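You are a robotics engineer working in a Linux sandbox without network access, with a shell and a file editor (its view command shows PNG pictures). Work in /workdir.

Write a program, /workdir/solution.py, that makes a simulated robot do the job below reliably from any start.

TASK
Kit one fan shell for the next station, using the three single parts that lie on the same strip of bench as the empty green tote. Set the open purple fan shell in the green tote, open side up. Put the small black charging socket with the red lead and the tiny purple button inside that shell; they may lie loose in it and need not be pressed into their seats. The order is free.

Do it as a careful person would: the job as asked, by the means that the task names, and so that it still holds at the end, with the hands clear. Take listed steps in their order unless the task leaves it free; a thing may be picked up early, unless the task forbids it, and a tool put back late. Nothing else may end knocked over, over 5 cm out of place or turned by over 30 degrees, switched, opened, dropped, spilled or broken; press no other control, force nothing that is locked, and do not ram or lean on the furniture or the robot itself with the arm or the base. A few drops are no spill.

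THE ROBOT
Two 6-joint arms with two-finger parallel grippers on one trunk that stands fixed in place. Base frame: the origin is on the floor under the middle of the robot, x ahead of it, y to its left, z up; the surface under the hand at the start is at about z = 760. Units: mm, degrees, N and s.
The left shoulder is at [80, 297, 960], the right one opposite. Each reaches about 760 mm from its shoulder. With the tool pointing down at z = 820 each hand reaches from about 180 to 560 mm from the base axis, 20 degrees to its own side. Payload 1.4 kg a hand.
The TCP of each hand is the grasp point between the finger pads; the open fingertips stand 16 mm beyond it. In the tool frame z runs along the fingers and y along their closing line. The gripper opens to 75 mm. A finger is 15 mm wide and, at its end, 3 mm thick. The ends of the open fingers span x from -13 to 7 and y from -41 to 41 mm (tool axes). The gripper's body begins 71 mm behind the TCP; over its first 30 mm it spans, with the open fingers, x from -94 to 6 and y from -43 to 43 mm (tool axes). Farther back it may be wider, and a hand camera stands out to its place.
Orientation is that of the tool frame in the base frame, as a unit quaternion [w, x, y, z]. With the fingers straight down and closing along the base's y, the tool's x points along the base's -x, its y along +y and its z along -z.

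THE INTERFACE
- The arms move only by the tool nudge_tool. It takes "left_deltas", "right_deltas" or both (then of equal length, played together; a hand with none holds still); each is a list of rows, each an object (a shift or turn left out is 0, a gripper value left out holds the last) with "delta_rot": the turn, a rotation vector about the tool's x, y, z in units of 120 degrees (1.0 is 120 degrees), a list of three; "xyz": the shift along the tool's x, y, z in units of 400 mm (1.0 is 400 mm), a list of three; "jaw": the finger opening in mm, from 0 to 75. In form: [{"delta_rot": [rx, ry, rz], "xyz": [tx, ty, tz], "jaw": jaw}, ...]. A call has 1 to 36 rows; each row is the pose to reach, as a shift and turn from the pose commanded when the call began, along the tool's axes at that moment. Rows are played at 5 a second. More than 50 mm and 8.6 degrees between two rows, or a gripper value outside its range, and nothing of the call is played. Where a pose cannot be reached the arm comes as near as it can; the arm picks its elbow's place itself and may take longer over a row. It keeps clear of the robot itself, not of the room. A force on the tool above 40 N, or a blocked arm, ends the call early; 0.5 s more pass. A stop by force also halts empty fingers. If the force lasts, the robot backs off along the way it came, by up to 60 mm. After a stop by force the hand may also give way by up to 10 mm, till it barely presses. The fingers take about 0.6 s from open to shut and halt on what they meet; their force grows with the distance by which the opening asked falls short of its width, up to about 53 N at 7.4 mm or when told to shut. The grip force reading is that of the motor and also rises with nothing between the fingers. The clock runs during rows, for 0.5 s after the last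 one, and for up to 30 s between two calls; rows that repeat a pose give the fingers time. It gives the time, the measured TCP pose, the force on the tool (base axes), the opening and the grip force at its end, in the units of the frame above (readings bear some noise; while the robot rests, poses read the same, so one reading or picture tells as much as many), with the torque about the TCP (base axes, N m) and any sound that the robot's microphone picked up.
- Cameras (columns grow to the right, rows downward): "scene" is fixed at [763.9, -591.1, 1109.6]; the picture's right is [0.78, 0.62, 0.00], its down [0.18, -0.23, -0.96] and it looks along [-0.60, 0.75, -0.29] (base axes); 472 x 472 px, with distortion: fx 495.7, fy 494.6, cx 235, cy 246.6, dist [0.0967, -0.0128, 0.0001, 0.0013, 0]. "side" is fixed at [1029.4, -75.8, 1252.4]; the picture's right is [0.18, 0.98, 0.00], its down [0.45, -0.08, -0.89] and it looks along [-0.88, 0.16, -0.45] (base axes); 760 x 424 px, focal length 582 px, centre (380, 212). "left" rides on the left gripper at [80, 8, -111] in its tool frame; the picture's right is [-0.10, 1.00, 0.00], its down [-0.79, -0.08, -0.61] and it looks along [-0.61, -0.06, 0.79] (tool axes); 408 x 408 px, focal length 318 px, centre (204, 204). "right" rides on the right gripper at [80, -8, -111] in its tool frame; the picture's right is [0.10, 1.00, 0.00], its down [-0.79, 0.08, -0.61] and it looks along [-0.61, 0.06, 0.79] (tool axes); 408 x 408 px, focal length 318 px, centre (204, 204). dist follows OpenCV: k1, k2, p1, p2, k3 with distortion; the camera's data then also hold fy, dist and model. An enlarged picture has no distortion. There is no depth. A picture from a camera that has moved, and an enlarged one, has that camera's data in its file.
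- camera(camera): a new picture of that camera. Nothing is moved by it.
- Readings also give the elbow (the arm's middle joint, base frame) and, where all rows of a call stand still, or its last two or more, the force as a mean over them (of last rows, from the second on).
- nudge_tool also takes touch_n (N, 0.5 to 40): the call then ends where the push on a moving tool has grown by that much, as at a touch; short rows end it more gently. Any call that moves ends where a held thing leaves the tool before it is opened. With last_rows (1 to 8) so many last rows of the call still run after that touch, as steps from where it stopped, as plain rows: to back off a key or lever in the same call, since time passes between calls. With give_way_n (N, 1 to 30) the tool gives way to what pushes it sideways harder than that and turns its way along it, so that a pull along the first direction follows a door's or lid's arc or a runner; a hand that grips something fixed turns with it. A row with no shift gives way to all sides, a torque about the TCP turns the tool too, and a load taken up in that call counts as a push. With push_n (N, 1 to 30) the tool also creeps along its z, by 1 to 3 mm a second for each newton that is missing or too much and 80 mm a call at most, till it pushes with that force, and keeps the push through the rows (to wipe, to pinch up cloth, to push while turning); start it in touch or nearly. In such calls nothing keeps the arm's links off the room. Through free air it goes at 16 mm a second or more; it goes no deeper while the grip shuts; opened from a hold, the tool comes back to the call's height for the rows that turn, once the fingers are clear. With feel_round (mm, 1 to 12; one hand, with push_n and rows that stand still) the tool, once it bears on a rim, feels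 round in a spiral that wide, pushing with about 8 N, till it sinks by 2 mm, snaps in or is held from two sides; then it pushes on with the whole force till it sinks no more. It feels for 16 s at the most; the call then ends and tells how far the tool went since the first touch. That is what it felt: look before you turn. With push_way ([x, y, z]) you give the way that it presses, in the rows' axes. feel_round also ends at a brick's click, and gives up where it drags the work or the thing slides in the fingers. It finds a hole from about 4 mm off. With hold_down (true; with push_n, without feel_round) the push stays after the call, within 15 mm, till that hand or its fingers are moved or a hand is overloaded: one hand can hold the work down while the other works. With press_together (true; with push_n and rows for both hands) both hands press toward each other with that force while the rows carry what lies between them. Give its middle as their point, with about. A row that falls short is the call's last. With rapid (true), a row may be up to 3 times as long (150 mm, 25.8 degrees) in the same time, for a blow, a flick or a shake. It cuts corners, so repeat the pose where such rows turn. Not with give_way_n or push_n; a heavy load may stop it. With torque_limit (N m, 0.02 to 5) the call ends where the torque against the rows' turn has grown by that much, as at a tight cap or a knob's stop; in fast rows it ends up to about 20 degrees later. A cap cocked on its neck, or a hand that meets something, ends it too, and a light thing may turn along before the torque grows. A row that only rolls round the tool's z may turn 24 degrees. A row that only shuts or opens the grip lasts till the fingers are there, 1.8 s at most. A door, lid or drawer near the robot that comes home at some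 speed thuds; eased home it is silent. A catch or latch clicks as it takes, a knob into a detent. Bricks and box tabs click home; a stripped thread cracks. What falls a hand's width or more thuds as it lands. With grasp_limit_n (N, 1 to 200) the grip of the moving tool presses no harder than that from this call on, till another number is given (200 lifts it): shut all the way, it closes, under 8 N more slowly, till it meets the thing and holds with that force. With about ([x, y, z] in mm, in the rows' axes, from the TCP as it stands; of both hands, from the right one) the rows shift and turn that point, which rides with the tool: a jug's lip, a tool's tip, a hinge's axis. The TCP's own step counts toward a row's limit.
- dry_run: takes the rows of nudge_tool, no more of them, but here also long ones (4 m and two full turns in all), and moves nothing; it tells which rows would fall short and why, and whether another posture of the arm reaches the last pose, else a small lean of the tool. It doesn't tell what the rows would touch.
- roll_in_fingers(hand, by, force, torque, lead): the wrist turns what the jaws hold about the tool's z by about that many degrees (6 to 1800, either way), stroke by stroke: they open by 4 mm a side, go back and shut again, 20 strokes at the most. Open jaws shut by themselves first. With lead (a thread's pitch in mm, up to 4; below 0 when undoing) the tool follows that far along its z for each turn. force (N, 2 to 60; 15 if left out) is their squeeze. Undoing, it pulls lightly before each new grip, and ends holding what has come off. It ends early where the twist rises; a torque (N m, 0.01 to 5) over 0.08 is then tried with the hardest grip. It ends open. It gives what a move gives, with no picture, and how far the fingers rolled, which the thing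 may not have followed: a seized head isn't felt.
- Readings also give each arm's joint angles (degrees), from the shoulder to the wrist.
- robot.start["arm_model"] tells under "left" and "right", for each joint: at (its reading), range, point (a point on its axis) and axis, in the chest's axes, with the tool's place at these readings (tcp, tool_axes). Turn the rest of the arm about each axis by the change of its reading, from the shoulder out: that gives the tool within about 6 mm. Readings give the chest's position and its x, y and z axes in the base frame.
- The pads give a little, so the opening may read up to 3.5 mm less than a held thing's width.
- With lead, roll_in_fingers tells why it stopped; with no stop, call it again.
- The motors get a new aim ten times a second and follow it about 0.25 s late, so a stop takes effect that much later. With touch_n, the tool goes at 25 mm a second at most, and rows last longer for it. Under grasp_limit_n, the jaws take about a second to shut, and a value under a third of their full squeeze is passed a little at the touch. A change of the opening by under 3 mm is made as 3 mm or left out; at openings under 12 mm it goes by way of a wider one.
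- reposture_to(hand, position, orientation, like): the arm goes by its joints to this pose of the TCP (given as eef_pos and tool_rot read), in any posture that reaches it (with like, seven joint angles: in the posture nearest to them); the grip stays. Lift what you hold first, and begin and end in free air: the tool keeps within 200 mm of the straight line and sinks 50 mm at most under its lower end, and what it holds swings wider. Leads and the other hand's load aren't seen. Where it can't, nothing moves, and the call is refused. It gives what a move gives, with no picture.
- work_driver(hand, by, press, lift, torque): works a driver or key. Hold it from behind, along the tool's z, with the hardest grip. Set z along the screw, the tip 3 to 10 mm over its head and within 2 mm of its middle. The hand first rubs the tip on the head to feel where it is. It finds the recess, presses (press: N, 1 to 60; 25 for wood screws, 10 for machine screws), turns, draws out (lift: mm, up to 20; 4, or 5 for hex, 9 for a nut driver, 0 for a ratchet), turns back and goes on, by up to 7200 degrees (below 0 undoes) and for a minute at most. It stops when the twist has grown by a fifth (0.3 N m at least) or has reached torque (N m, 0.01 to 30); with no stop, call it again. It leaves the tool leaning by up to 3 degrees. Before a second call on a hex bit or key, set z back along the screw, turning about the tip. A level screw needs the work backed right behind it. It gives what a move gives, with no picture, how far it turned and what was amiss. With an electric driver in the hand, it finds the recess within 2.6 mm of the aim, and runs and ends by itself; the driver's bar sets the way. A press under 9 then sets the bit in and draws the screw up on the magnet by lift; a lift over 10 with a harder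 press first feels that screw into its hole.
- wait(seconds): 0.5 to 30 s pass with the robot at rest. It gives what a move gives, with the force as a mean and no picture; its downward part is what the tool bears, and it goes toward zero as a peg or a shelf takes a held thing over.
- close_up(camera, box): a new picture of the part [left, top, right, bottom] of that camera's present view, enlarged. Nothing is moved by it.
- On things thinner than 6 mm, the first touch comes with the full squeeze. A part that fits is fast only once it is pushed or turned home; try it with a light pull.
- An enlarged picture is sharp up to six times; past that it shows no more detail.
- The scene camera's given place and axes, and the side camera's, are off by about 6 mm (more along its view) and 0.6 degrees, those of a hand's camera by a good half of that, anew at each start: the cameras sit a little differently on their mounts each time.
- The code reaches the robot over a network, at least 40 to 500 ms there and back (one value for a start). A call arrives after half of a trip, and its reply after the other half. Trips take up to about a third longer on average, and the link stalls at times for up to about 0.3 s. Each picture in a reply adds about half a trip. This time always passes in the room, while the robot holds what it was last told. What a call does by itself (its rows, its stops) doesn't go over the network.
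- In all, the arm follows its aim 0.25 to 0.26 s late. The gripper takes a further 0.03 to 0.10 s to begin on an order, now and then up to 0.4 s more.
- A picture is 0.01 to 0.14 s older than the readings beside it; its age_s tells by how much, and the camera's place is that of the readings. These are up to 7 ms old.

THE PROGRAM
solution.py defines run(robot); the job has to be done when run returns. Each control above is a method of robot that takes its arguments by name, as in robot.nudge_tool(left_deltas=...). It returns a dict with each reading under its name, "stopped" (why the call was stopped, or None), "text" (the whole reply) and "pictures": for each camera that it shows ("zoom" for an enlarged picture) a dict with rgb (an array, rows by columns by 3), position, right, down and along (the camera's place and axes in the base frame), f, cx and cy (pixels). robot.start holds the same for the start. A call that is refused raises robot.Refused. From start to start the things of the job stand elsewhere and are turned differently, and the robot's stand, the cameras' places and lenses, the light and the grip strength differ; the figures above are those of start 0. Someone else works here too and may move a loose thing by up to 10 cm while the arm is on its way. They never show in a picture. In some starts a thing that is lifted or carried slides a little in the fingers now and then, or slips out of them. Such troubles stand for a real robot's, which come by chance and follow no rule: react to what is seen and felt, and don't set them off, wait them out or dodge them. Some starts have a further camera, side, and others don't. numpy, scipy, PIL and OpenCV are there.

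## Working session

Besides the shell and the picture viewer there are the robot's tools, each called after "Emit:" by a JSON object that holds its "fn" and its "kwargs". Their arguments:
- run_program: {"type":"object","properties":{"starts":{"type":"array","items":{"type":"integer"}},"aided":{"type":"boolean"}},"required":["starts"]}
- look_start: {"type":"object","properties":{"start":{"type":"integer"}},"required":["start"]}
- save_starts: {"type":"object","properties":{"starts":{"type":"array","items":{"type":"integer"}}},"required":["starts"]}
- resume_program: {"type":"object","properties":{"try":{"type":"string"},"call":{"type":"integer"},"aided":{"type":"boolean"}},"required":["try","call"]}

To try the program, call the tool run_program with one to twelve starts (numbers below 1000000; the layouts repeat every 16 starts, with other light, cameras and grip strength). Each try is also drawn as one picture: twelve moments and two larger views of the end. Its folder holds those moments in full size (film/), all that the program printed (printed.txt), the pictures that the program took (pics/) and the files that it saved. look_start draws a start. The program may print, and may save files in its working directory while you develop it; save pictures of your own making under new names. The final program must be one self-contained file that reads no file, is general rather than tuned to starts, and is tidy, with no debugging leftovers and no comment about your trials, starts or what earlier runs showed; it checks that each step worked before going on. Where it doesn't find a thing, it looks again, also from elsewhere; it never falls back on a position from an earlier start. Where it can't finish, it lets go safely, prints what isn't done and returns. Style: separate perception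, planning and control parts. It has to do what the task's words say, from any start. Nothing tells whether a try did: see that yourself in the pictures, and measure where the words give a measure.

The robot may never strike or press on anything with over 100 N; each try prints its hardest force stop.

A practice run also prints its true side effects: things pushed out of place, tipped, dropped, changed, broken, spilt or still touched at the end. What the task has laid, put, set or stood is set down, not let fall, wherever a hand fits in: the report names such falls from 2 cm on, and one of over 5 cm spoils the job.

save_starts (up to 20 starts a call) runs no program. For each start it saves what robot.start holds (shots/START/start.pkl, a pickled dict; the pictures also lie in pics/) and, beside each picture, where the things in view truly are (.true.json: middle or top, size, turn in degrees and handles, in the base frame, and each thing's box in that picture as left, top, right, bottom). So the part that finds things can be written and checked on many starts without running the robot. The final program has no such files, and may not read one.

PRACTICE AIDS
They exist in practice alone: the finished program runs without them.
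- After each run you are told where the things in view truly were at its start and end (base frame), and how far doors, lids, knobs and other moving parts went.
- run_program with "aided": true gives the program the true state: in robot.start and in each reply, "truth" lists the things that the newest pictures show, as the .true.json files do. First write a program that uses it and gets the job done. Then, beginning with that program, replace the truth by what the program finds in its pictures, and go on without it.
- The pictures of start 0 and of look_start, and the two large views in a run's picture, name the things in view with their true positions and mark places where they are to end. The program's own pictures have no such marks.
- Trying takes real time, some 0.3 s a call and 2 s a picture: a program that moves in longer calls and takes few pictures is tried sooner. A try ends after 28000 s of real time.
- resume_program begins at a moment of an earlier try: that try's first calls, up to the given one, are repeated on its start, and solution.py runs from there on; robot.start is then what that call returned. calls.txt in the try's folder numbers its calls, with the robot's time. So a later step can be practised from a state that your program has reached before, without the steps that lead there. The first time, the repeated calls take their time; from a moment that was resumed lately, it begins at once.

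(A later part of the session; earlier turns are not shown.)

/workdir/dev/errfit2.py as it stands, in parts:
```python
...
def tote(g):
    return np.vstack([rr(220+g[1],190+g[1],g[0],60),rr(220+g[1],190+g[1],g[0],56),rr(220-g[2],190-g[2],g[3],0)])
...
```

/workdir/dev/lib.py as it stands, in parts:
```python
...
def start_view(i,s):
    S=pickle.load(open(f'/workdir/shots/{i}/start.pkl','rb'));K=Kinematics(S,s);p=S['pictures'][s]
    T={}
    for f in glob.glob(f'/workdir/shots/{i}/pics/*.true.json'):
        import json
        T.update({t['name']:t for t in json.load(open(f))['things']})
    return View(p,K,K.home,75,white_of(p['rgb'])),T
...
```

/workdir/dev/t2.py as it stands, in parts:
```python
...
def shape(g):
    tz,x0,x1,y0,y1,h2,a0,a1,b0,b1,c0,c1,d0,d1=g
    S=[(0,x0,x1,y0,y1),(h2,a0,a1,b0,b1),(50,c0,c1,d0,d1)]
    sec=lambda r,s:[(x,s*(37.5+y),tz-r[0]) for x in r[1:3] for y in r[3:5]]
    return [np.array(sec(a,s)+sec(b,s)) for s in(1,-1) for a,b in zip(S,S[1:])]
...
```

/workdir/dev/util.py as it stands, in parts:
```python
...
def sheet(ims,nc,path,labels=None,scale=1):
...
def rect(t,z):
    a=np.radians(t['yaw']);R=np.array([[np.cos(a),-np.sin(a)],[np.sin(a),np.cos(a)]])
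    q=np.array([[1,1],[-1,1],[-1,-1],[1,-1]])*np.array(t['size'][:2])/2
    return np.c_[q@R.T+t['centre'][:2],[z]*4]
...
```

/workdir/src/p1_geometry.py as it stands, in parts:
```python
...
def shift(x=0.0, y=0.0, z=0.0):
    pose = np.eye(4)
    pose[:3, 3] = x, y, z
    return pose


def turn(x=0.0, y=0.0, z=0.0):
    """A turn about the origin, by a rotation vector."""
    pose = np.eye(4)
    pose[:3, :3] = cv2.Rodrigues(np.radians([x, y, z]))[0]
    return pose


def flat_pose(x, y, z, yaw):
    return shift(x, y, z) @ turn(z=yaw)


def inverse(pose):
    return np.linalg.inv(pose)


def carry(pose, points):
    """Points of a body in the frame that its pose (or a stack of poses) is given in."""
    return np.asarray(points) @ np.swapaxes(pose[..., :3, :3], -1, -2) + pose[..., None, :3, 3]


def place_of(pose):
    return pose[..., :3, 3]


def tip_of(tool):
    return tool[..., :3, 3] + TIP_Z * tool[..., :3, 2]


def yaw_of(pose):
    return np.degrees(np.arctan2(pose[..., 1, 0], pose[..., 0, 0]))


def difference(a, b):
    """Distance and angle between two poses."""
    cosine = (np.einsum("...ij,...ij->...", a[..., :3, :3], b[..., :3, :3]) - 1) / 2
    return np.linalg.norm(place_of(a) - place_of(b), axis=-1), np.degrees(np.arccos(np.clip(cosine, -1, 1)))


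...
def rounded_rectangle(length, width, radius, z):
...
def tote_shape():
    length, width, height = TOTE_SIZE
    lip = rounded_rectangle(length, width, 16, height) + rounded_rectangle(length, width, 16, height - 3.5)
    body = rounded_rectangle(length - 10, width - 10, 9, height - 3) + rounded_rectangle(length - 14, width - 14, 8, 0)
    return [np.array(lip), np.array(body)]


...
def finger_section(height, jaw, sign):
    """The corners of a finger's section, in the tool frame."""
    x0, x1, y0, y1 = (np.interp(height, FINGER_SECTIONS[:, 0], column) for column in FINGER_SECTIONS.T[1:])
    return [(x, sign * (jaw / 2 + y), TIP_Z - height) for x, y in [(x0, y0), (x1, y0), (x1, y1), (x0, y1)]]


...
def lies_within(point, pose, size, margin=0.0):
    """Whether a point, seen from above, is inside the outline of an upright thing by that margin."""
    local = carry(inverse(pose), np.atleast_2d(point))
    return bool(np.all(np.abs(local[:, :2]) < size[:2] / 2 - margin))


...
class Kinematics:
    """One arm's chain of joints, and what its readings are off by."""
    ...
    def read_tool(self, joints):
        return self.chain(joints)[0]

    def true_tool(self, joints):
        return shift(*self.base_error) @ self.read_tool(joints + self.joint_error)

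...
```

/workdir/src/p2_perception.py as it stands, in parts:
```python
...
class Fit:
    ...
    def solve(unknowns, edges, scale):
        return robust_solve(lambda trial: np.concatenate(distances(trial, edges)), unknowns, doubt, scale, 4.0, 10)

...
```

```bash
cd /workdir && for f in dev/lib.py dev/util.py dev/t1.py dev/t3.py dev/t6.py solution.py; do echo "#### $f"; cat $f; done
```

```text
#### dev/lib.py
import sys,glob
sys.path.insert(0,'/workdir/dev')
from util import *
for _f in sorted(glob.glob('/workdir/src/p*.py')): exec(compile(open(_f).read(),_f,'exec'))
def start_view(i,s):
    S=pickle.load(open(f'/workdir/shots/{i}/start.pkl','rb'));K=Kinematics(S,s);p=S['pictures'][s]
    T={}
    for f in glob.glob(f'/workdir/shots/{i}/pics/*.true.json'):
        import json
        T.update({t['name']:t for t in json.load(open(f))['things']})
    return View(p,K,K.home,75,white_of(p['rgb'])),T
def draw(v,im,shape,pose,col=(255,0,0)):
    for h in v.hulls(shape,pose): poly(im,np.clip(h,-2000,2000),col)
def masks(v):
    im=np.clip(v.balanced,0,255).astype(np.uint8).copy();im[v.green]=(0,200,0);im[v.purple]=(255,0,255);im[v.red]=(255,0,0);im[v.hand]=im[v.hand]//2+np.array([0,0,90],np.uint8);return im
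#### dev/util.py
import pickle,sys,numpy as np,cv2,glob
def sheet(ims,nc,path,labels=None,scale=1):
    ims=[np.ascontiguousarray(i[:,:,::-1]) if i.ndim==3 else cv2.cvtColor(i,cv2.COLOR_GRAY2BGR) for i in ims]
    if scale!=1: ims=[cv2.resize(i,None,fx=scale,fy=scale,interpolation=cv2.INTER_AREA if scale<1 else cv2.INTER_CUBIC) for i in ims]
    H=max(i.shape[0] for i in ims);W=max(i.shape[1] for i in ims)
    nr=(len(ims)+nc-1)//nc
    M=np.zeros((nr*H,nc*W,3),np.uint8)
    for k,im in enumerate(ims):
        im=im.copy()
        if labels: cv2.putText(im,str(labels[k]),(4,14),0,0.45,(0,255,255),1)
        r,c=divmod(k,nc); M[r*H:r*H+im.shape[0],c*W:c*W+im.shape[1]]=im
    cv2.imwrite(path,M)
def proj(c,P):
    d=np.array(P,float)-c['position'];z=d@c['along']
    return np.array([c['cx']+c['f']*(d@c['right'])/z,c['cy']+c['f']*(d@c['down'])/z]).T
def things(o):
    t=o['truth']; t=t['things'] if isinstance(t,dict) else t
    return {x['name']:x for x in t if x['centre'][0]<720}
def rect(t,z):
    a=np.radians(t['yaw']);R=np.array([[np.cos(a),-np.sin(a)],[np.sin(a),np.cos(a)]])
    q=np.array([[1,1],[-1,1],[-1,-1],[1,-1]])*np.array(t['size'][:2])/2
    return np.c_[q@R.T+t['centre'][:2],[z]*4]
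def poly(im,uv,col=(255,0,0),closed=True):
    cv2.polylines(im,[np.round(np.array(uv)*16).astype(np.int32)],closed,col,1,cv2.LINE_AA,4)
np.set_printoptions(suppress=True,linewidth=200)
#### dev/t1.py
from lib import *
import time
ims=[];lab=[]
for i in map(int,sys.argv[1:]):
  for s in('left','right'):
    v,T=start_view(i,s);t=time.time();f=find_tote(v);im=masks(v)
    if f:
        draw(v,im,SHAPES[TOTE],f.pose);tt=T['passed tote']
        print(i,s,v.white.round(2),(place_of(f.pose)-tt['centre'])[:2].round(),round((yaw_of(f.pose)-tt['yaw']+90)%180-90),np.round([f.match,f.overlap,f.shown,time.time()-t],2))
    ims.append(im);lab.append(f'{i}{s}')
sheet(ims,8,'view/a.png',lab,.55)
#### dev/t3.py
from lib import *
import time
ims=[]
for r in (0,5,18):
    L=pickle.load(open(f'runs/004_start{r}/log.pkl','rb'));S=L[0][5]
    for s in ('left','right'):
        K=Kinematics(S,s);w=white_of(S['pictures'][s]['rgb'])
        def mk(i):
            p=L[i][5]['pictures'][s];return View(p,K,np.array(L[i-1][5][s+'_joint angles'])[K.JOINTS],75,white_of(p['rgb'],w))
        I=[i for i,l in enumerate(L) if l[1]=='pic' and l[2]==s]
        calibrate_camera(K,[View(S['pictures'][s],K,K.home,75,w)]);e0=K.camera_error
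        calibrate_camera(K,[mk(i) for i in I[:3]]);print(r,s,e0.round(1),K.camera_error.round(1))
        for sub in (range(14),(1,6,12),(0,7,13),(2,8,11)):
            t=time.time();K.joint_error=np.zeros(6);K.base_error=np.zeros(3)
            V=[mk(I[k]) for k in sub];F=[find_tote(v) for v in V];V=[v for v,f in zip(V,F) if f];F=[f for f in F if f]
            tote,ag=calibrate_joints(K,V,F);tt=things(S)['passed tote']
            print('  ',len(V),K.joint_error.round(1),K.base_error.round(1),(place_of(tote)-tt['centre'])[:2].round(1),round((yaw_of(tote)-tt['yaw']+90)%180-90,1),round(ag,2),round(time.time()-t,1))
        for i in I[14:]:
            v=mk(i);n=L[i][0];tt=things(L[i][5])[n];t=time.time()
            sh=find_shell(v,tote)
            f=sh if n==SHELL else find_socket(v,tote) if n==SOCKET else find_button(v,tote,sh and sh.pose)
            print('     ',n[:5],f and ((place_of(f.pose)-tt['centre'])[:2].round(1).tolist(),round((yaw_of(f.pose)-tt['yaw']+180)%360-180),np.round([f.pose[2,2],f.match,f.overlap,f.shown],2).tolist()),round(time.time()-t,1))
#### dev/t6.py
from lib import *
def shp(g):
    a,b,r,h,d1,d2,r2,z0=g
    return [np.array(rounded_rectangle(a,b,r,60)+rounded_rectangle(a,b,r,60-h)),np.array(rounded_rectangle(a-d1,b-d1,r2,56)+rounded_rectangle(a-d2,b-d2,r2,z0))]
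g0=np.array([228,198,15.5,4,9,14,10,1]);g=g0.copy()
for it in range(1,3):
  SHAPES[TOTE]=shp(g);ALL=[]
  for r in (0,5,18):
    L=pickle.load(open(f'runs/004_start{r}/log.pkl','rb'));S=L[0][5]
    for s in ('left','right'):
        K=Kinematics(S,s);w=white_of(S['pictures'][s]['rgb'])
        def mk(i):
            p=L[i][5]['pictures'][s];return View(p,K,np.array(L[i-1][5][s+'_joint angles'])[K.JOINTS],75,white_of(p['rgb'],w))
        I=[i for i,l in enumerate(L) if l[1]=='pic' and l[2]==s]
        calibrate_camera(K,[mk(i) for i in I[:3]])
        V=[mk(k) for k in I[:14]];F=[find_tote(v) for v in V];V=[v for v,f in zip(V,F) if f];F=[f for f in F if f]
        tote,ag=calibrate_joints(K,V,F);tt=things(S)['passed tote']
        q=K.solve(shift(400,K.points[0,1],800)@turn(y=180))[0]
        if it==2:print('  ',len(V),K.joint_error.round(1),K.base_error.round(1),place_of(K.true_tool(q)-K.read_tool(q)).round(1),(place_of(tote)-tt['centre'])[:2].round(1),round((yaw_of(tote)-tt['yaw']+90)%180-90,1),round(ag,2))
        for v in V: ALL.append((v,tote,trace_outline(v.hulls(SHAPES[TOTE],tote),thing_image(v,TOTE)[0],v.hand,6,7)[0]))
        for v in V:
            for k in('balanced','colour','tint','brightness'): v.__dict__.pop(k,None)
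  f=lambda x:np.concatenate([outline_distance(v.hulls(shp(g0+x),t),e) for v,t,e in ALL])
  x=robust_solve(f,g-g0,[3]*8,1.5,3);g=g0+x;print(g.round(1),np.percentile(abs(f(x)),[50,90]).round(2))
#### solution.py
import numpy as np, pickle, time
from scipy.spatial.transform import Rotation as Rot
def Rq(q): return Rot.from_quat([q[1],q[2],q[3],q[0]]).as_matrix()
DOWN=np.diag([-1.,1,-1])
def Rz(a): return Rot.from_euler('z',a,degrees=True).as_matrix()
def Ry(a): return Rot.from_euler('y',a,degrees=True).as_matrix()
LOG=[]
class Arm:
    def __init__(s,robot,side):
        s.r=robot;s.side=side;s.last=robot.start
        s.p=np.array(robot.start[side+'_eef_pos'],float);s.R=Rq(robot.start[side+'_tool_rot'])
    def go(s,p,R=None,jaw=None,step=35,hold=1,tag='',**kw):
        p=np.array(p,float);R=s.R if R is None else R
        d=s.R.T@(p-s.p);rv=Rot.from_matrix(s.R.T@R).as_rotvec(degrees=True)
        n=int(max(1,np.ceil(np.linalg.norm(d)/step),np.ceil(np.linalg.norm(rv)/7)))
        rows=[]
        for k in list(range(1,n+1))+[n]*hold:
            row={'xyz':list(d*k/n/400),'delta_rot':list(rv*k/n/120)}
            if jaw is not None: row['jaw']=jaw
            rows.append(row)
        t=time.time()
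        o=s.r.nudge_tool(**{s.side+'_deltas':rows},**kw)
        s.p=p;s.R=R;s.last=o
        m=np.array(o[s.side+'_eef_pos']);e=Rot.from_matrix(Rq(o[s.side+'_tool_rot'])@R.T).as_rotvec(degrees=True)
        print(tag,s.side,'t',o['clock'],'cmd',p.round(1),'err',(m-p).round(1),'rot',e.round(1),'F',o[s.side+'_contact_force'],'w',o[s.side+'_grip_width'],o['stopped'],list(o['pictures']),round(time.time()-t,1))
        LOG.append((tag,'go',s.side,p,R,o))
        return o
    def pic(s,cam=None,box=None,tag=''):
        cam=cam or s.side
        o=s.r.camera(camera=cam) if box is None else s.r.close_up(camera=cam,box=[int(b) for b in box])
        LOG.append((tag,'pic',cam,s.p,s.R,o))
        return o
def proj(c,P):
    d=np.array(P,float)-c['position'];z=d@c['along']
    return np.array([c['cx']+c['f']*(d@c['right'])/z,c['cy']+c['f']*(d@c['down'])/z]).T
def save(): pickle.dump(LOG,open('log.pkl','wb'))
def things(o):
    t=o['truth']; t=t['things'] if isinstance(t,dict) else t
    return {x['name']:x for x in t}
import numpy as np
from scipy.spatial.transform import Rotation as Rot
def Rq(q): return Rot.from_quat([q[1],q[2],q[3],q[0]]).as_matrix()
J=[0,1,3,4,5,6]
class Kin:
    def __init__(s,start,side):
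        m=start['arm_model'][side];c=np.array(start['chest position']);A=np.array(start['chest axes'])
        s.at=np.array(m['at'])[J];s.rng=np.array(m['range'])[J]
        s.pt=np.array(m['point'])[J]@A+c;ax=np.array(m['axis'])[J]@A;s.ax=ax/np.linalg.norm(ax,axis=1)[:,None]
        s.tcp=np.array(m['tcp'])@A+c;s.R=Rot.from_matrix((np.array(m['tool_axes'])@A).T).as_matrix()
    def fk(s,q,jac=False):
        R=np.eye(3);t=np.zeros(3);P=[];A=[]
        Rs=Rot.from_rotvec(s.ax*np.radians(q-s.at)[:,None]).as_matrix()
        for i in range(6):
            P.append(R@s.pt[i]+t);A.append(R@s.ax[i])
            t=t+R@(s.pt[i]-Rs[i]@s.pt[i]);R=R@Rs[i]
        p=R@s.tcp+t
        if jac:
            A=np.array(A);return p,R@s.R,np.vstack([np.cross(A,p-np.array(P)).T,A.T])
        return p,R@s.R
    def ik(s,p,R,q):
        q=q.copy()
        for i in range(20):
            p0,R0,Jm=s.fk(q,True)
            e=np.r_[p-p0,Rot.from_matrix(R@R0.T).as_rotvec()]
            q+=np.clip(np.degrees(np.linalg.solve(Jm,e)),-15,15)
        return q
import sys
def run(robot):
  so=sys.stdout; sys.stdout=open('out.txt','w')
  try:
    LOG.append(('start','start',None,None,None,robot.start))
    T=things(robot.start)
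    L=Arm(robot,'left');R=Arm(robot,'right');P=robot.start['pictures']
    def zoom(a,cam,pt,h,tag,c=None):
        u=proj(c or P[cam],pt);return a.pic(cam,[u[0]-h,u[1]-h,u[0]+h,u[1]+h],tag=tag)
    for cam in('scene','side'):
        zoom(L,cam,T['fan shell']['centre'],50,'geo');zoom(L,cam,T['socket lead']['centre'],30,'geo')
    zoom(L,'scene',T['passed tote']['centre'],85,'geo')
    p=np.array([400,-300,1000.]);d=P['scene']['position']-p;az=np.degrees(np.arctan2(d[1],d[0]))
    for yaw,j in((az,20),(az+90,20)):
        Rr=Rot.from_rotvec(Rz(az)@[0,-7,0],degrees=True).as_matrix()@Rz(yaw)@DOWN
        R.go(p,Rr,jaw=j,hold=3);zoom(R,'scene',p+[0,0,45]-Rr[:,0]*10,105,'fing')
    R.go([441,-196,900],DOWN)
    for a,n,h,dz in((R,'socket lead',65,110),(L,'small button',36,110),(L,'fan shell',95,160)):
        c=np.array(T[n]['centre']);Rr=Ry(5)@Rz(90 if n!='small button' else -90)@Ry(18)@DOWN
        a.go(c+[0,0,dz+130]-Rr@[80,0,-111],Rr,hold=3,jaw=30);o=a.pic();T.update(things(o));c=np.array(T[n]['centre'])
        a.go(c+[0,0,dz+130]-Rr@[80,0,-111],Rr,hold=3);o=a.pic()
        zoom(a,a.side,c,h,'top',o['pictures'][a.side])
    L.go([400,170,900],DOWN);L.go([400,200,810],DOWN)
    for z in (790,785,780,776,772,768,764,760,756,760,764,768,772,776,780,790,800):
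        L.go([400,200,z],tag='touch')
  finally: save(); sys.stdout.close(); sys.stdout=so
```

```bash
cd /workdir && sed -i 's/v.hand,6,7)/v.hand,6,0.04)/' dev/t6.py && time python dev/t6.py
```

```text
[228.7 198.2  16.4   2.6  11.3  13.    7.5   0.7] [0.77 2.28]
   14 [ 0.  -0.   0.4 -0.4 -1.9  1.4] [0.5 6.6 0.1] [-0.3 -0.  -1.2] [-4.1  2.4] -0.3 0.76
   14 [-0.   0.4 -0.  -1.1  2.4  2.2] [-3.9  5.8  2.6] [-0.6  0.3 -0.6] [1.8 2.1] 0.1 0.91
   14 [ 0.   1.3 -0.1  2.8 -0.5 -0.7] [13.6  1.4  6.8] [-1.4  0.2  1.6] [ 0.5 -3.1] -0.8 0.39
   14 [ 0.   0.6  1.8 -1.2 -0.2 -4.7] [ 6.2  3.1 11.7] [-2.4  0.1  2.4] [1.6 3.5] 0.3 0.7
   14 [-0.  -0.5  0.9  5.7 -0.3  2.6] [28.6  3.5 -6.1] [-0.1  0.8 -3. ] [3.3 2.2] 0.4 0.76
   14 [ 0.   1.1 -0.6 -3.   1.1  0.5] [-14.2   2.8   5.8] [-0.6  0.  -1.3] [0.1 3.5] -0.2 0.89
[229.2 198.3  16.1   1.2  10.8  12.2   8.2   1.1] [0.75 2.09]
real	0m36.000s
user	0m35.972s
sys	0m0.199s
```

```bash
cd /workdir && time python dev/t3.py
```

```text
0 left [ 1.2 -2.3  1.3] [ 1.2 -1.3  0.5]
   14 [ 0.  -0.1  0.4 -0.4 -1.9  1.4] [ 0.7  7.1 -0.4] [-3.9  2.9] -0.3 0.76 2.6
   3 [ 0.   0.1  0.1 -0.6 -1.7  1.3] [-1.8  5.9 -0.9] [-3.2 -0.1] -0.5 0.94 0.6
   3 [-0.  -0.2 -0.1 -0.2 -1.9 -0.1] [-1.2  5.3 -3.4] [-4.5 -0.1] -1.9 0.89 0.6
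   3 [ 0.  -1.   0.9  0.4 -1.5  0.5] [ 4.8  4.9 -4.1] [-2.3  6.1] -1.0 0.93 0.5
      small ([-5.7, 5.8], 180, [1.0, 0.74, 0.6, 1.15]) 0.1
      small ([-4.3, 4.5], -179, [1.0, 0.63, 0.63, 1.1]) 0.1
      small ([-4.4, 5.5], -158, [1.0, 0.52, 0.48, 1.13]) 0.1
      small ([-2.0, 6.7], -164, [1.0, 0.7, 0.69, 1.12]) 0.1
      fan s ([-3.8, 3.9], -1, [1.0, 0.8, 0.79, 0.97]) 0.1
0 right [-5.3 -1.7  1.5] [-5.7 -1.2  0.6]
   14 [ 0.   0.6 -0.1 -1.1  2.4  2.2] [-3.4  6.2  3.5] [2.1 2.2] 0.2 0.91 2.5
   3 [ 0.   0.1  0.7 -1.1  3.   2.4] [-0.4  6.8  3.5] [ 4.3 -1.8] 0.5 0.89 0.6
   3 [ 0.   0.3 -0.1 -1.3  2.8  2.9] [-5.7  6.   0.3] [2.1 3.3] -0.5 1.0 0.5
   3 [-0.   0.2 -0.1 -0.7  1.7 -0.9] [-3.2  5.6  1.1] [-2.1  2.6] 2.8 0.99 0.5
      charg ([-3.5, 0.5], 2, [1.0, 0.84, 0.34, 1.0]) 0.5
      charg ([-2.3, 0.4], 3, [1.0, 0.84, 0.41, 1.0]) 0.5
      charg ([-2.6, 3.5], 2, [1.0, 0.79, 0.26, 1.0]) 0.5
      charg ([-1.2, 3.0], 3, [1.0, 0.78, 0.32, 1.0]) 0.5
5 left [ 1.1  2.9 -7.6] [ 1.1  3.  -7.4]
   14 [ 0.   1.3  0.1  2.6 -0.6 -0.6] [14.2  1.4  7.5] [ 0.8 -3.2] -0.6 0.42 2.7
   3 [ 0.   0.3  0.   4.1 -0.  -0.7] [17.6 -0.5  0.6] [2.6 2.5] -0.8 0.81 0.7
   3 [ 0.   0.7  0.9  2.1 -0.3 -0.3] [15.   0.7  6.2] [ 3.1 -2.6] -0.2 0.99 0.5
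   3 [-0.   0.3  0.2  3.1 -0.8 -1.2] [14.8  1.4 -1.3] [-0.  -2.4] -1.0 0.73 0.5
      small ([-2.3, 2.2], 147, [1.0, 0.77, 0.47, 1.19]) 0.1
      small ([-3.2, 2.2], 154, [1.0, 0.76, 0.67, 1.15]) 0.1
      small ([-0.0, 1.3], 144, [1.0, 0.86, 0.64, 1.16]) 0.1
      small None 0.1
      fan s ([-1.0, 1.4], -1, [1.0, 0.75, 0.88, 0.97]) 0.0
      fan s ([-1.2, -0.6], -2, [1.0, 0.47, 0.81, 0.97]) 0.1
      fan s ([-0.4, -0.7], -1, [1.0, 0.72, 0.87, 0.98]) 0.1
      fan s ([3.2, -4.1], -3, [1.0, 0.3, 0.79, 0.98]) 0.1
5 right [ 2.   4.5 -1. ] [ 3.1  4.6 -1. ]
   14 [-0.   0.7  1.9 -1.4 -0.2 -4.7] [ 6.5  2.8 13. ] [1.6 3.3] 0.4 0.68 2.0
   3 [ 0.   0.6  1.2 -1.3  0.2 -4.9] [2.1 4.4 8. ] [3.4 5.8] 0.2 0.75 0.4
   3 [ 0.   0.4  0.5  0.5  0.3 -7.9] [5.6 6.9 5.2] [-1.8  4.1] 3.6 0.71 0.4
   3 [ 0.   0.3  1.  -0.6 -0.2 -7.1] [3.1 4.9 5.4] [1.8 7.8] 2.9 0.96 0.4
      charg ([0.9, 1.9], 6, [1.0, 0.71, 0.35, 0.77]) 0.4
      charg ([1.8, 4.3], 4, [1.0, 0.76, 0.3, 0.98]) 0.4
18 left [-0.9 -1.6  2.1] [-1.6 -1.   2.4]
   14 [-0.  -0.7  0.9  5.7 -0.1  2.8] [27.7  3.  -7.3] [3.7 2.8] 0.5 0.76 1.9
   3 [ 0.   0.3  0.4  5.8 -0.1  0.9] [26.7  0.9 -2.4] [ 2.5 -0.1] -1.5 0.81 0.4
   3 [ 0.  -0.2 -0.1  6.3 -0.5  3. ] [25.2  3.7 -8.6] [0.4 0.7] 0.8 1.0 0.4
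   3 [ 0.   0.   0.1  5.4 -0.2  1.2] [23.3  1.6 -5.8] [ 1.2 -3. ] -0.9 1.0 0.4
      small ([1.3, 2.5], -118, [1.0, 0.82, 0.64, 1.18]) 0.0
      small ([-1.2, 1.8], -123, [1.0, 0.67, 0.66, 1.13]) 0.0
      small ([2.3, 1.0], -114, [1.0, 0.82, 0.57, 1.2]) 0.0
      small ([1.2, 1.5], -115, [1.0, 0.73, 0.69, 1.12]) 0.0
      fan s ([3.6, 4.2], -1, [1.0, 0.84, 0.67, 0.94]) 0.0
18 right [-0.5  1.3 -2.5] [-1.4  1.8 -2.4]
   14 [ 0.   1.1 -0.6 -3.1  1.1  0.5] [-14.    3.2   6. ] [0.6 3.8] -0.2 0.91 1.8
   3 [-0.   0.7 -0.8 -3.1  0.8  2. ] [-16.2   0.8   1.3] [-2.1  5. ] -1.8 0.93 0.4
   3 [ 0.   0.3 -0.1 -2.5  1.   1.6] [-10.9   1.8   1.6] [-0.5 -0.2] -1.5 1.0 0.4
   3 [-0.   0.4 -0.1 -3.4  0.8  0.8] [-14.2   1.6   2.3] [-1.   3.8] -0.8 1.0 0.4
      charg ([-1.3, -0.8], -1, [1.0, 0.82, 0.37, 1.0]) 0.4
      charg ([-2.3, -1.0], -1, [1.0, 0.82, 0.39, 1.0]) 0.4
      charg ([-0.1, 1.2], -1, [1.0, 0.8, 0.29, 1.0]) 0.4
      charg ([-1.3, 0.9], 0, [1.0, 0.79, 0.34, 1.0]) 0.4
real	0m28.159s
user	0m28.120s
sys	0m0.159s
```

```bash
cd /workdir && python - <<'E'
import re
p='src/p1_geometry.py';s=open(p).read()
s=s.replace("16, height - 3.5)","16, height - 2)").replace("rounded_rectangle(length - 10, width - 10, 9, height - 3) + rounded_rectangle(length - 14, width - 14, 8, 0)","rounded_rectangle(length - 11, width - 11, 8, height - 2) + rounded_rectangle(length - 12, width - 12, 8, 1)")
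open(p,'w').write(s)
E
cat > dev/t7.py <<'E'
from lib import *
def outline(t):
    q=rect(t,0)[:,:2];return np.vstack([np.linspace(q[i],q[(i+1)%4],60) for i in range(4)])
def dist(a,b): return cKDTree(a).query(b)[0].min()
for i in range(16):
    v,T=start_view(i,'left');T={k:t for k,t in T.items()}
    import json
    T={}
    for f in glob.glob(f'/workdir/shots/{i}/pics/*.true.json'):
        T.update({t['name']:t for t in json.load(open(f))['things'] if t['centre'][0]<720})
    if i==0: print({k:(t['centre'],t['size']) for k,t in T.items()})
    out=[]
    for n in ('fan shell','small button','charging socket'):
        if n not in T: continue
        d=sorted((round(dist(outline(T[n]),outline(t))),k[:9]) for k,t in T.items() if k!=n and 'lead' not in k and 'yaw' in t)
        out.append((n[:5],d[:2]))
    print(i,out)
E
python dev/t7.py; grep touch runs/005_start0/out.txt | cut -c1-150; ls runs/005_start0 runs/005_start0/pics
```

```text
touch left t 35.0 cmd [400. 200. 790.] err [-135.4  140.9  -15.3] rot [  -8.2    0.8 -106.2] F [-4.6, -0.6, 28.2] w 29.7 None [] 0.8
touch left t 36.1 cmd [400. 200. 785.] err [-135.5  140.8  -10.6] rot [  -8.     1.2 -106.2] F [-6.2, -1.4, 33.2] w 29.7 None [] 1.0
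touch left t 37.1 cmd [400. 200. 780.] err [-140.   141.6   -1.7] rot [  -8.8    2.5 -106. ] F [-0.8, -0.2, 6.3] w 30.0 stopped in row 2 (left hand): 
touch left t 38.1 cmd [400. 200. 776.] err [-139.8  141.5    2. ] rot [  -8.8    2.5 -106. ] F [-3.3, -0.5, 12.2] w 30.0 None [] 1.0
touch left t 39.2 cmd [400. 200. 772.] err [-139.8  141.7    5.8] rot [  -8.8    2.5 -106. ] F [-2.7, -0.5, 16.8] w 29.7 None [] 1.4
touch left t 40.3 cmd [400. 200. 768.] err [-139.5  141.7    9.4] rot [  -8.6    2.7 -106. ] F [-5.3, -0.6, 24.1] w 29.7 None [] 0.8
touch left t 41.4 cmd [400. 200. 764.] err [-140.9  141.8   11.7] rot [  -8.9    3.1 -105.8] F [-5.4, -1.6, 27.1] w 29.7 None [] 1.0
touch left t 42.5 cmd [400. 200. 760.] err [-141.4  141.9   15.4] rot [  -8.9    3.3 -105.8] F [-5.5, -2.7, 33.3] w 29.4 None [] 1.0
touch left t 43.5 cmd [400. 200. 756.] err [-145.8  142.1   23. ] rot [  -9.8    4.4 -105.7] F [-0.9, -1.3, 4.8] w 30.0 stopped in row 2 (left hand): 
touch left t 44.6 cmd [400. 200. 760.] err [-146.   142.1   19.1] rot [ -10.     4.4 -105.7] F [0.5, -0.7, 0.2] w 30.0 None [] 1.8
touch left t 45.6 cmd [400. 200. 764.] err [-144.4  141.7   16.8] rot [  -9.7    4.1 -105.7] F [0.4, 0.5, -3.1] w 30.0 None [] 1.0
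touch left t 46.7 cmd [400. 200. 768.] err [-142.   142.    16.2] rot [  -9.2    3.9 -105.8] F [0.8, -0.5, -1.9] w 30.0 None [] 1.0
touch left t 47.8 cmd [400. 200. 772.] err [-141.3  142.1   15.6] rot [  -9.2    3.8 -105.7] F [-0.1, -0.6, -2.5] w 30.0 None [] 1.1
touch left t 48.9 cmd [400. 200. 776.] err [-140.5  142.3   16. ] rot [  -9.2    3.8 -105.7] F [0.1, 0.2, -1.9] w 30.0 None [] 1.1
touch left t 49.9 cmd [400. 200. 780.] err [-139.9  143.1   15.9] rot [  -9.3    3.9 -105.8] F [-0.1, -0.1, -2.5] w 30.0 None [] 1.6
touch left t 51.0 cmd [400. 200. 790.] err [-139.2  142.9   16.5] rot [  -9.2    3.9 -105.8] F [0.5, 0.0, -1.1] w 30.0 None [] 0.9
touch left t 52.1 cmd [400. 200. 800.] err [-138.4  143.3   15.5] rot [  -9.3    3.9 -105.8] F [0.8, -1.3, -2.4] w 30.0 None [] 0.9
runs/005_start0:
calls.txt
film
film.png
log.pkl
out.txt
pics
printed.txt
solution.py

runs/005_start0/pics:
000_left.json
000_left.png
000_right.json
000_right.png
000_scene.json
000_scene.png
000_side.json
000_side.png
001_zoom.json
001_zoom.png
002_zoom.json
002_zoom.png
003_zoom.json
003_zoom.png
004_zoom.json
004_zoom.png
005_zoom.json
005_zoom.png
007_zoom.json
007_zoom.png
010_zoom.json
010_zoom.png
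014_right.json
014_right.png
016_right.json
016_right.png
017_zoom.json
017_zoom.png
020_left.json
020_left.png
022_left.json
022_left.png
023_zoom.json
023_zoom.png
026_left.json
026_left.png
028_left.json
028_left.png
029_zoom.json
029_zoom.pngTraceback (most recent call last):
  File "/workdir/dev/t7.py", line 11, in <module>
    if i==0: print({k:(t['centre'],t['size']) for k,t in T.items()})
                                   ~^^^^^^^^
KeyError: 'size'
```

View /workdir/start0/pics/000_side.png

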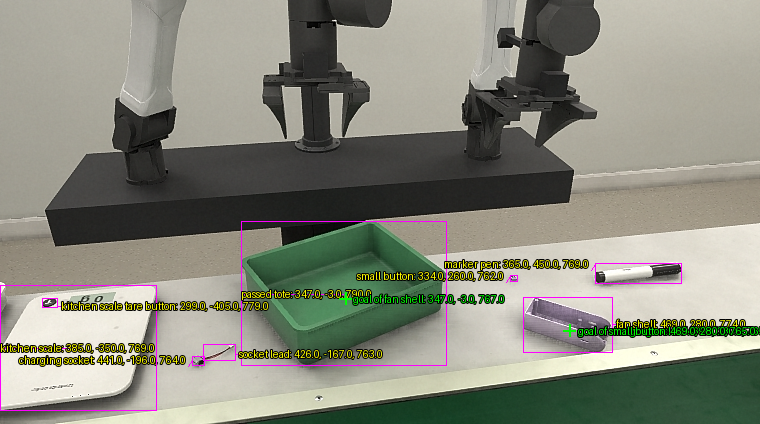

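```bash
cd /workdir && sed -i "s/if t\['centre'\]\[0\]<720})/if t['centre'][0]<720 and 'size' in t})/" dev/t7.py && python dev/t7.py; grep -v touch runs/004_start5/out.txt 2>/dev/null| head -3; grep "stopped in row" runs/005_start0/out.txt | head -2 | cut -c100-600; grep -i "short\|reach" runs/005_start0/out.txt | cut -c100-500 | head -3
```

```text
{'fan shell': ([469.0, 280.0, 774.0], [105.0, 44.0, 27.0]), 'passed tote': ([347.0, -3.0, 790.0], [220.0, 190.0, 60.0]), 'charging socket': ([441.0, -196.0, 764.0], [6.0, 12.0, 12.0]), 'small button': ([334.0, 260.0, 762.0], [11.0, 9.0, 5.0]), 'marker pen': ([365.0, 450.0, 769.0], [135.0, 20.0, 18.0]), 'kitchen scale': ([385.0, -350.0, 769.0], [170.0, 220.0, 18.0])}
0 [('fan s', [(79, 'small but'), (108, 'passed to')]), ('small', [(79, 'fan shell'), (119, 'marker pe')]), ('charg', [(63, 'kitchen s'), (99, 'passed to')])]
1 [('fan s', [(33, 'passed to'), (66, 'small but')]), ('small', [(66, 'fan shell'), (66, 'marker pe')]), ('charg', [(63, 'kitchen s'), (96, 'passed to')])]
2 [('fan s', [(76, 'marker pe'), (109, 'small but')]), ('small', [(109, 'fan shell'), (122, 'marker pe')]), ('charg', [(63, 'kitchen s'), (116, 'passed to')])]
3 [('fan s', [(27, 'passed to'), (63, 'small but')]), ('small', [(44, 'passed to'), (63, 'fan shell')]), ('charg', [(64, 'kitchen s'), (108, 'passed to')])]
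4 [('fan s', [(45, 'passed to'), (111, 'small but')]), ('small', [(61, 'marker pe'), (111, 'fan shell')]), ('charg', [(63, 'kitchen s'), (136, 'passed to')])]
5 [('fan s', [(39, 'small but'), (75, 'passed to')]), ('small', [(39, 'fan shell'), (125, 'marker pe')]), ('charg', [(36, 'passed to'), (63, 'kitchen s')])]
6 [('fan s', [(61, 'small but'), (81, 'marker pe')]), ('small', [(61, 'fan shell'), (67, 'passed to')]), ('charg', [(63, 'kitchen s'), (144, 'passed to')])]
7 [('fan s', [(42, 'marker pe'), (87, 'small but')]), ('small', [(75, 'passed to'), (87, 'fan shell')]), ('charg', [(63, 'kitchen s'), (105, 'passed to')])]
8 [('fan s', [(68, 'small but'), (106, 'passed to')]), ('small', [(68, 'fan shell'), (144, 'marker pe')]), ('charg', [(49, 'passed to'), (64, 'kitchen s')])]
9 [('fan s', [(99, 'marker pe'), (179, 'small but')]), ('small', [(84, 'marker pe'), (179, 'fan shell')]), ('charg', [(64, 'kitchen s'), (69, 'passed to')])]
10 [('fan s', [(73, 'small but'), (115, 'marker pe')]), ('small', [(72, 'marker pe'), (73, 'fan shell')]), ('charg', [(64, 'kitchen s'), (84, 'passed to')])]
11 [('fan s', [(95, 'small but'), (123, 'passed to')]), ('small', [(94, 'passed to'), (95, 'fan shell')]), ('charg', [(63, 'kitchen s'), (64, 'passed to')])]
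12 [('fan s', [(52, 'passed to'), (117, 'small but')]), ('small', [(64, 'marker pe'), (117, 'fan shell')]), ('charg', [(63, 'kitchen s'), (81, 'passed to')])]
13 [('fan s', [(27, 'small but'), (57, 'passed to')]), ('small', [(27, 'fan shell'), (96, 'passed to')]), ('charg', [(58, 'passed to'), (63, 'kitchen s')])]
14 [('fan s', [(64, 'small but'), (101, 'marker pe')]), ('small', [(64, 'fan shell'), (86, 'marker pe')]), ('charg', [(64, 'kitchen s'), (77, 'passed to')])]
15 [('fan s', [(76, 'marker pe'), (103, 'small but')]), ('small', [(91, 'passed to'), (103, 'fan shell')]), ('charg', [(63, 'kitchen s'), (67, 'passed to')])]
 right t 2.6 cmd [ 260. -420.  960.] err [-3.1  2.1  0.1] rot [ 0.   0.8 -0.3] F [-2.1, 1.5, -1.4] w 74.9 None [] 2.4
tote left t 8.2 cmd [434.8 -38.5 903.6] err [0.8 2.  4.5] rot [-0.1 -0.3  0.5] F [-2.0, 1.2, 0.9] w 74.9 None [] 4.0
tote left t 9.9 cmd [463.3   8.2 939.6] err [ 1.3 -0.1  4.5] rot [-0.2 -0.9  0.3] F [-1.6, 1.6, -0.8] w 74.9 None [] 1.1
8, -0.2, 6.3] w 30.0 stopped in row 2 (left hand): the force on the tool passed its limit at 46 N (the readings are from after the stop); the commanded pose is now the measured one [] 0.8
9, -1.3, 4.8] w 30.0 stopped in row 2 (left hand): the force on the tool passed its limit at 42 N (the readings are from after the stop); the commanded pose is now the measured one [] 1.0
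```

```bash
cd /workdir && cat > src/p3_planning.py <<'E'
# ======================================================================================================
# Planning
# ======================================================================================================

TRAVEL_Z = BENCH_Z + TOTE_SIZE[2] + 22  # the hand and its load cross the bench above this
STRAIGHT_LIFT = 35.0  # this last stretch over a part is gone without a turn
PINCH = np.array([-1.5, 0.0, TIP_Z - 3])  # where the fingers take hold, in the tool frame
CAMERA = np.array([80.0, 0.0, -111.0])
LEANS, SKEWS = range(-30, 36, 5), (-12, -8, -4, 0, 4, 8, 12)


@dataclass(frozen=True)
class Handling:
    """How a part may be gripped."""
    widths: tuple  # the least and the most that the opening reads when it is held
    opening: float  # on the way down
    places: tuple  # along its x
    heights: tuple  # of the fingertips over its underside
    yaws: tuple  # of the hand; at 0 the fingers close along the part's y


HANDLING = {SHELL: Handling((38, 49), 57, (-17, -5, 7), (12,), (0, 180)),
            BUTTON: Handling((3.5, 14), 26, (0,), (0,), tuple(range(0, 360, 30))),
            SOCKET: Handling((3.5, 17), 27, (0,), (0,), (0, 180))}


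def combinations(*choices):
    return np.array(list(itertools.product(*choices)), float)


def pointing(angles, point):
    """Tool poses that have this point of the tool at the origin, for rows of yaw, lean and skew.

    A lean turns the hand about the fingers' closing line, a skew tilts that line.
    """
    yaw, lean, skew = np.atleast_2d(angles).T
    tools = np.tile(np.eye(4), (len(yaw), 1, 1))
    tools[:, :3, :3] = Rotation.from_euler("ZXY", np.column_stack([yaw, skew, 180 - lean]), degrees=True).as_matrix()
    return tools @ shift(*-point)


def lowest_tip(tools, jaw):
    return carry(tools, finger_section(0, jaw, 1) + finger_section(0, jaw, -1))[..., 2].min(axis=-1)


def grip_tools(grips, jaw):
    """The tool's poses in a part's frame. A grip is a row of place, height, yaw, lean and skew."""
    grips = np.atleast_2d(grips)
    tools = pointing(grips[:, 2:], PINCH)
    tools[:, 0, 3] += grips[:, 0]
    tools[:, 2, 3] += grips[:, 1] - lowest_tip(tools, jaw)
    return tools


def hand_points(jaw):
    """Points all over the outside of the fingers and round the camera, in the tool frame."""
    points = [CAMERA + combinations((-25, 0, 25), (-32, 0, 32), (14,))]
    for height, sign in itertools.product([*range(0, 28, 3), *range(28, 87, 6)], (1, -1)):
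        corners = finger_section(height, jaw, sign)
        points += [corners[:2], np.linspace(*corners[2:], 2 + height // 14)]
    return np.vstack(points)


def clearance(poses, points, obstacles):
    """For each pose of a body, how near its points come to the obstacles: pairs of a pose and its boxes."""
    least = np.full(len(poses), 99.0)
    for pose, boxes in obstacles:
        local = np.moveaxis(carry(inverse(pose) @ poses, points), -1, 0).astype(np.float32, order="C")
        for low, high in boxes.astype(np.float32)[..., None, None]:
            beyond = np.maximum(np.maximum(low - local, local - high), 0)
            least = np.minimum(least, np.sqrt((beyond ** 2).sum(axis=0).min(axis=1)))
    return least


def work_costs(kinematics, tools, jaw, obstacles):
    """How ill each tool pose suits: near a wall, near the wrist's stop, with no view. Infinite if impossible."""
    costs = np.full(tools.shape[:-2], np.inf)
    joints, possible = kinematics.solve(tools)
    bearing = np.radians(kinematics.bearing(place_of(tools[possible])))
    farther = shift(z=STRAIGHT_LIFT) @ tools[possible]
    farther[:, :2, 3] += 8 * np.column_stack([np.cos(bearing), np.sin(bearing)])
    possible[possible] = kinematics.solve(farther, joints[possible])[1]
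    room = clearance(tools[possible], hand_points(jaw), obstacles)
    sight = clearance(tools[possible], np.linspace(PINCH, CAMERA, 30)[3:], obstacles[:1])
    spare_roll = np.minimum(joints - kinematics.lowest, kinematics.highest - joints)[possible][:, 5]
    costs[possible] = np.where(room > 0.5, 0, np.inf) + sum(
        weight * np.maximum(0, 1 - value / wanted) ** 2
        for weight, value, wanted in [(20, room, 12), (4, sight, 10), (10, spare_roll, 20)])
    return costs


def tilt_costs(grips):
    return (grips[:, 3] / 18) ** 2 + (grips[:, 4] / 5) ** 2


def cheapest(costs):
    """The index of the least cost, or None where all are infinite."""
    return np.unravel_index(np.argmin(costs), costs.shape) if np.isfinite(costs).any() else None


def ranked_grips(kinematics, name, pose, obstacles, failed):
    """The possible grips on a part and their costs, the best first; those like failed ones come later."""
    handling = HANDLING[name]
    grips = combinations(handling.places, handling.heights, handling.yaws, LEANS, SKEWS)
    tools = pose @ grip_tools(grips, handling.opening)
    costs = work_costs(kinematics, tools, handling.opening, obstacles) + tilt_costs(grips)
    costs += np.sin(np.radians(2 * grips[:, 2])) ** 2 + np.abs(grips[:, 0] - np.mean(handling.places)) / 10
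    for tool in failed:
        distance, angle = difference(tools, tool)
        costs += 4 * np.exp(-(distance / 10) ** 2 - (angle / 15) ** 2)
    order = np.argsort(costs)[:np.isfinite(costs).sum()]
    return grips[order], costs[order]


def places_in_shell(name, shell, contents):
    """Poses for a small part in the shell's frame, and their costs; contents are the places of what is in it."""
    if name == SOCKET:  # the lead, too, has to lie between the closed end and the fittings
        rows = np.vstack([combinations(range(-38, -27, 2), (0,), (0,)), combinations(range(2, 9, 2), (0,), (180,))])
        costs = np.where(rows[:, 2] == 0, np.abs(rows[:, 0] + 34) / 6, 2.0)
    else:
        rows = combinations(range(-36, 5, 4), (-4, 0, 4), range(0, 360, 15))
        costs = np.abs(rows[:, 0] + 8) / 8
    poses = np.array([flat_pose(x, y, SHELL_FLOOR, yaw) for x, y, yaw in rows])
    for other in contents:
        costs += np.maximum(0, 22 - np.linalg.norm((place_of(shell @ poses) - other)[:, :2], axis=1))
    return poses, costs


def places_in_tote(tote, all_kinematics):
    """Poses for the shell in the tote's frame; those cost least where both hands can reach into it."""
    poses = np.array([flat_pose(x, y, TOTE_FLOOR, yaw)
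                      for x, y, yaw in combinations(range(-60, 61, 20), range(-48, 49, 16), range(0, 180, 15))])
    room = clearance(poses, rounded_rectangle(*SHELL_SIZE[:2], 1, 10), [(np.eye(4), TOTE_WALLS)])
    inside = [lies_within(rounded, np.eye(4), TOTE_SIZE, TOTE_WALL + 12)
              for rounded in carry(poses, rounded_rectangle(*SHELL_SIZE[:2], 1, 0))]
    poses, costs = poses[inside], 8 * np.maximum(0, 1 - room[inside] / 30) ** 2
    grips = combinations((0,), (SHELL_FLOOR,), (0, 180), (0, 10, 20, 30), (0,))
    tools = (tote @ poses)[:, None] @ grip_tools(grips, 16)
    for kinematics in all_kinematics:
        access = work_costs(kinematics, tools, 16, [(tote, TOTE_WALLS)]) + tilt_costs(grips)
        costs += np.minimum(access.min(axis=1), 30)
    return np.concatenate([poses, poses @ turn(z=180)]), np.tile(costs, 2)


def choose_set_down(kinematics, name, grip, jaw, goals, goal_costs, obstacles):
    """The best goal's index, the tool's pose in its frame and the cost. Only a small part may change its lean."""
    grips = combinations(*grip[:3, None], grip[3:4] if name == SHELL else LEANS, SKEWS[1:-1:2])
    tools = grip_tools(grips, jaw)
    costs = work_costs(kinematics, goals[:, None] @ tools, jaw, obstacles)
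    costs += goal_costs[:, None] + tilt_costs(grips) + ((grips[:, 3] - grip[3]) / 15) ** 2
    best = cheapest(costs)
    return best and (best[0], tools[best[1]], costs[best])


def choose_shell_grip(kinematics, grips, grip_costs, goals, goal_costs, obstacles):
    """Of the ranked grips, the one that serves best for both picking the shell up and setting it down."""
    best, least = None, np.inf
    for index in sorted(np.unique(grips[:, 2:4], axis=0, return_index=True)[1]):
        if grip_costs[index] + goal_costs.min() < least:
            set_down = choose_set_down(kinematics, SHELL, grips[index], HANDLING[SHELL].opening, goals, goal_costs,
                                       obstacles)
            if set_down and grip_costs[index] + set_down[2] < least:
                best, least = grips[index], grip_costs[index] + set_down[2]
    return best


def viewpoint(kinematics, point, distance, heading, lowest):
    """A tool pose from which the camera sees a point past the fingers, as nearly from above as may be.

    The heading is counted from the arm's own direction to the point; the fingertips stay above lowest.
    """
    sight = np.array([-0.42, 0.0, 0.91])
    rows = combinations(range(-100, 101, 10), range(-25, 46, 7), range(-30, 31, 10), (0, 30, 60))
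    tools = shift(*point) @ pointing(rows[:, :3] + (kinematics.bearing(point), 0, 0), CAMERA + distance * sight)
    rays = tools[:, :3, :3] @ sight
    tools[:, :3, 3] -= rows[:, 3:] * rays
    costs = ((rows[:, 0] - heading) / 25) ** 2 + (np.degrees(np.arccos(-0.99 * rays[:, 2])) / 20) ** 2 + rows[:, 3] / 30
    possible = kinematics.solve(tools)[1] & (lowest_tip(tools, JAW_OPEN) > lowest)
    best = cheapest(np.where(possible, costs + (rows[:, 2] / 30) ** 2, np.inf))
    return None if best is None else tools[best]


def raised(kinematics, tool, height):
    """The tool's pose with its tips at least at that height, leaning outwards as far as the reach demands."""
    tool = shift(z=max(0.0, height - tip_of(tool)[2])) @ tool
    hinge = flat_pose(*tip_of(tool), kinematics.bearing(tip_of(tool)))
    tools = np.array([hinge @ turn(y=-lean) @ inverse(hinge) @ tool for lean in range(0, 46, 2)])
    return tools[np.argmax(kinematics.solve(tools)[1])]


def straight_path(kinematics, start, goal):
    """Joint readings that lead the fingertips along a straight line, in steps that suit one row each."""
    joints = np.linspace(start, goal, 241)
    tools = kinematics.true_tool(joints)
    tips = tip_of(tools)
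    tools[:, :3, 3] += np.linspace(tips[0], tips[-1], len(tips)) - tips
    straight, reached = kinematics.solve(tools[1:-1], joints[1:-1])
    if reached.all():
        joints[1:-1] = straight
    tools = kinematics.read_tool(joints)
    distance, angle = difference(tools[1:], tools[:-1])
    effort = np.r_[0, np.cumsum(np.maximum(distance / 32, angle / 6.5) + 1e-6)]
    marks = np.linspace(0, effort[-1], int(effort[-1]) + 2)[1:]
    return np.column_stack([np.interp(marks, effort, column) for column in joints.T])
E
cat > dev/t8.py <<'E'
from lib import *
import time,json
def layout(i):
    T={}
    for f in glob.glob(f'/workdir/shots/{i}/pics/*.true.json'):
        T.update({t['name']:t for t in json.load(open(f))['things'] if t['centre'][0]<720 and 'size' in t})
    S=pickle.load(open(f'/workdir/shots/{i}/start.pkl','rb'))
    P={n:flat_pose(*T[k]['centre'][:2],760,T[k]['yaw']) for n,k in((TOTE,'passed tote'),(SHELL,SHELL),(BUTTON,'small button'),(SOCKET,SOCKET)) if k in T}
    return Kinematics(S,'left'),Kinematics(S,'right'),P
if __name__=='__main__':
  for i in map(int,sys.argv[1:]):
    L,R,P=layout(i);t=time.time();tote=P[TOTE];ob=[(tote,TOTE_WALLS)]
    if i==0:
        q=np.random.uniform([-60,0,40,0,70,-115],[60,70,130,87,110,115],(2000,6));T=L.read_tool(q);m=(T[:,2,2]<-.75)&(T[:,2,3]>760)
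        j,ok=L.solve(T[m]);print('ik',m.sum(),ok.mean(),np.mean(abs(j-q[m]).max(1)<1),L.lowest,L.highest)
    pl,pc=places_in_tote(tote,[L,R]);t1=time.time()-t
    g,c=ranked_grips(L,SHELL,P[SHELL],ob,[])
    gr=choose_shell_grip(L,g,c,tote@pl,pc,ob) if len(g) else None
    if gr is None: print(i,'no shell grip',len(g));continue
    k,tl,co=choose_set_down(L,SHELL,gr,54,tote@pl,pc,ob);sh=tote@pl[k]
    out=[i,'S',gr.astype(int).tolist(),place_of(pl[k])[:2].round().tolist(),round(yaw_of(sh)),round(co,1)];cont=[];t2=time.time()-t
    ob=ob+[(sh,SHELL_WALLS)]
    for n,K in((BUTTON,L),(SOCKET,R)):
        g,c=ranked_grips(K,n,P[n],ob,[])
        if not len(g): out+=['no grip'];continue
        pl,pc=places_in_shell(n,sh,cont);r=choose_set_down(K,n,g[0],16,sh@pl,pc,ob)
        out+=[n[:2],g[0,2:].astype(int).tolist(),round(c[0],1)]
        if r: out+=[place_of(pl[r[0]])[:2].round().tolist(),round(np.degrees(np.arccos(-r[1][2,2]))),round(r[2],1),round(clearance((sh@pl[r[0]]@r[1])[None],hand_points(16),ob)[0],1)];cont.append(place_of(sh@pl[r[0]]))
    print(*out,np.round([t1,t2,time.time()-t],1))
E
python dev/t8.py 0 1 2 3
```

```text
ik 895 1.0 1.0 [-148.  -88.    2.  -88.    2. -118.] [173. 118. 175.  88. 178. 118.]
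0 S [-5, 12, 0, 0, 0] [-40.0, 0.0] 22 0.0 bu [90, 0, 0] 0.0 [-16.0, 0.0] 5 7.3 5.4 ch [180, 0, 0] 0.0 [2.0, 0.0] 25 22.0 3.4 [0.2 0.3 2.8]
1 S [-5, 12, 0, 0, 0] [-40.0, 0.0] -1 0.0 bu [90, 0, 0] 0.0 [-16.0, 0.0] 5 7.3 5.4 ch [180, 0, 0] 0.0 [2.0, 0.0] 25 22.0 3.4 [0.1 0.3 2.8]
2 S [-5, 12, 180, 0, 0] [-20.0, 0.0] 39 0.0 bu [180, 0, 0] 0.0 [-8.0, 0.0] 0 6.0 5.4 ch [180, 0, 0] 0.0 [2.0, 0.0] 25 29.4 3.4 [0.2 0.3 2.6]
3 S [-5, 12, 180, 0, 0] [-20.0, -16.0] 180 0.0 bu [0, -5, 0] 0.2 [-8.0, 0.0] 0 6.1 5.4 ch [180, 0, 0] 0.0 [-30.0, 0.0] 15 9.9 4.6 [0.1 0.3 2.5]
```

```bash
cd /workdir && python - <<'E'
import sys;sys.path.insert(0,'dev')
from util import *
ims=[cv2.imread(f'runs/005_start0/pics/{n}_zoom.png')[:,:,::-1] for n in('029','001','003','017','023','004')]
ims=[cv2.resize(i,(480,int(480*i.shape[0]/i.shape[1]))) for i in ims]
sheet(ims,3,'view/a.png')
E
```

```text
(no output)
```

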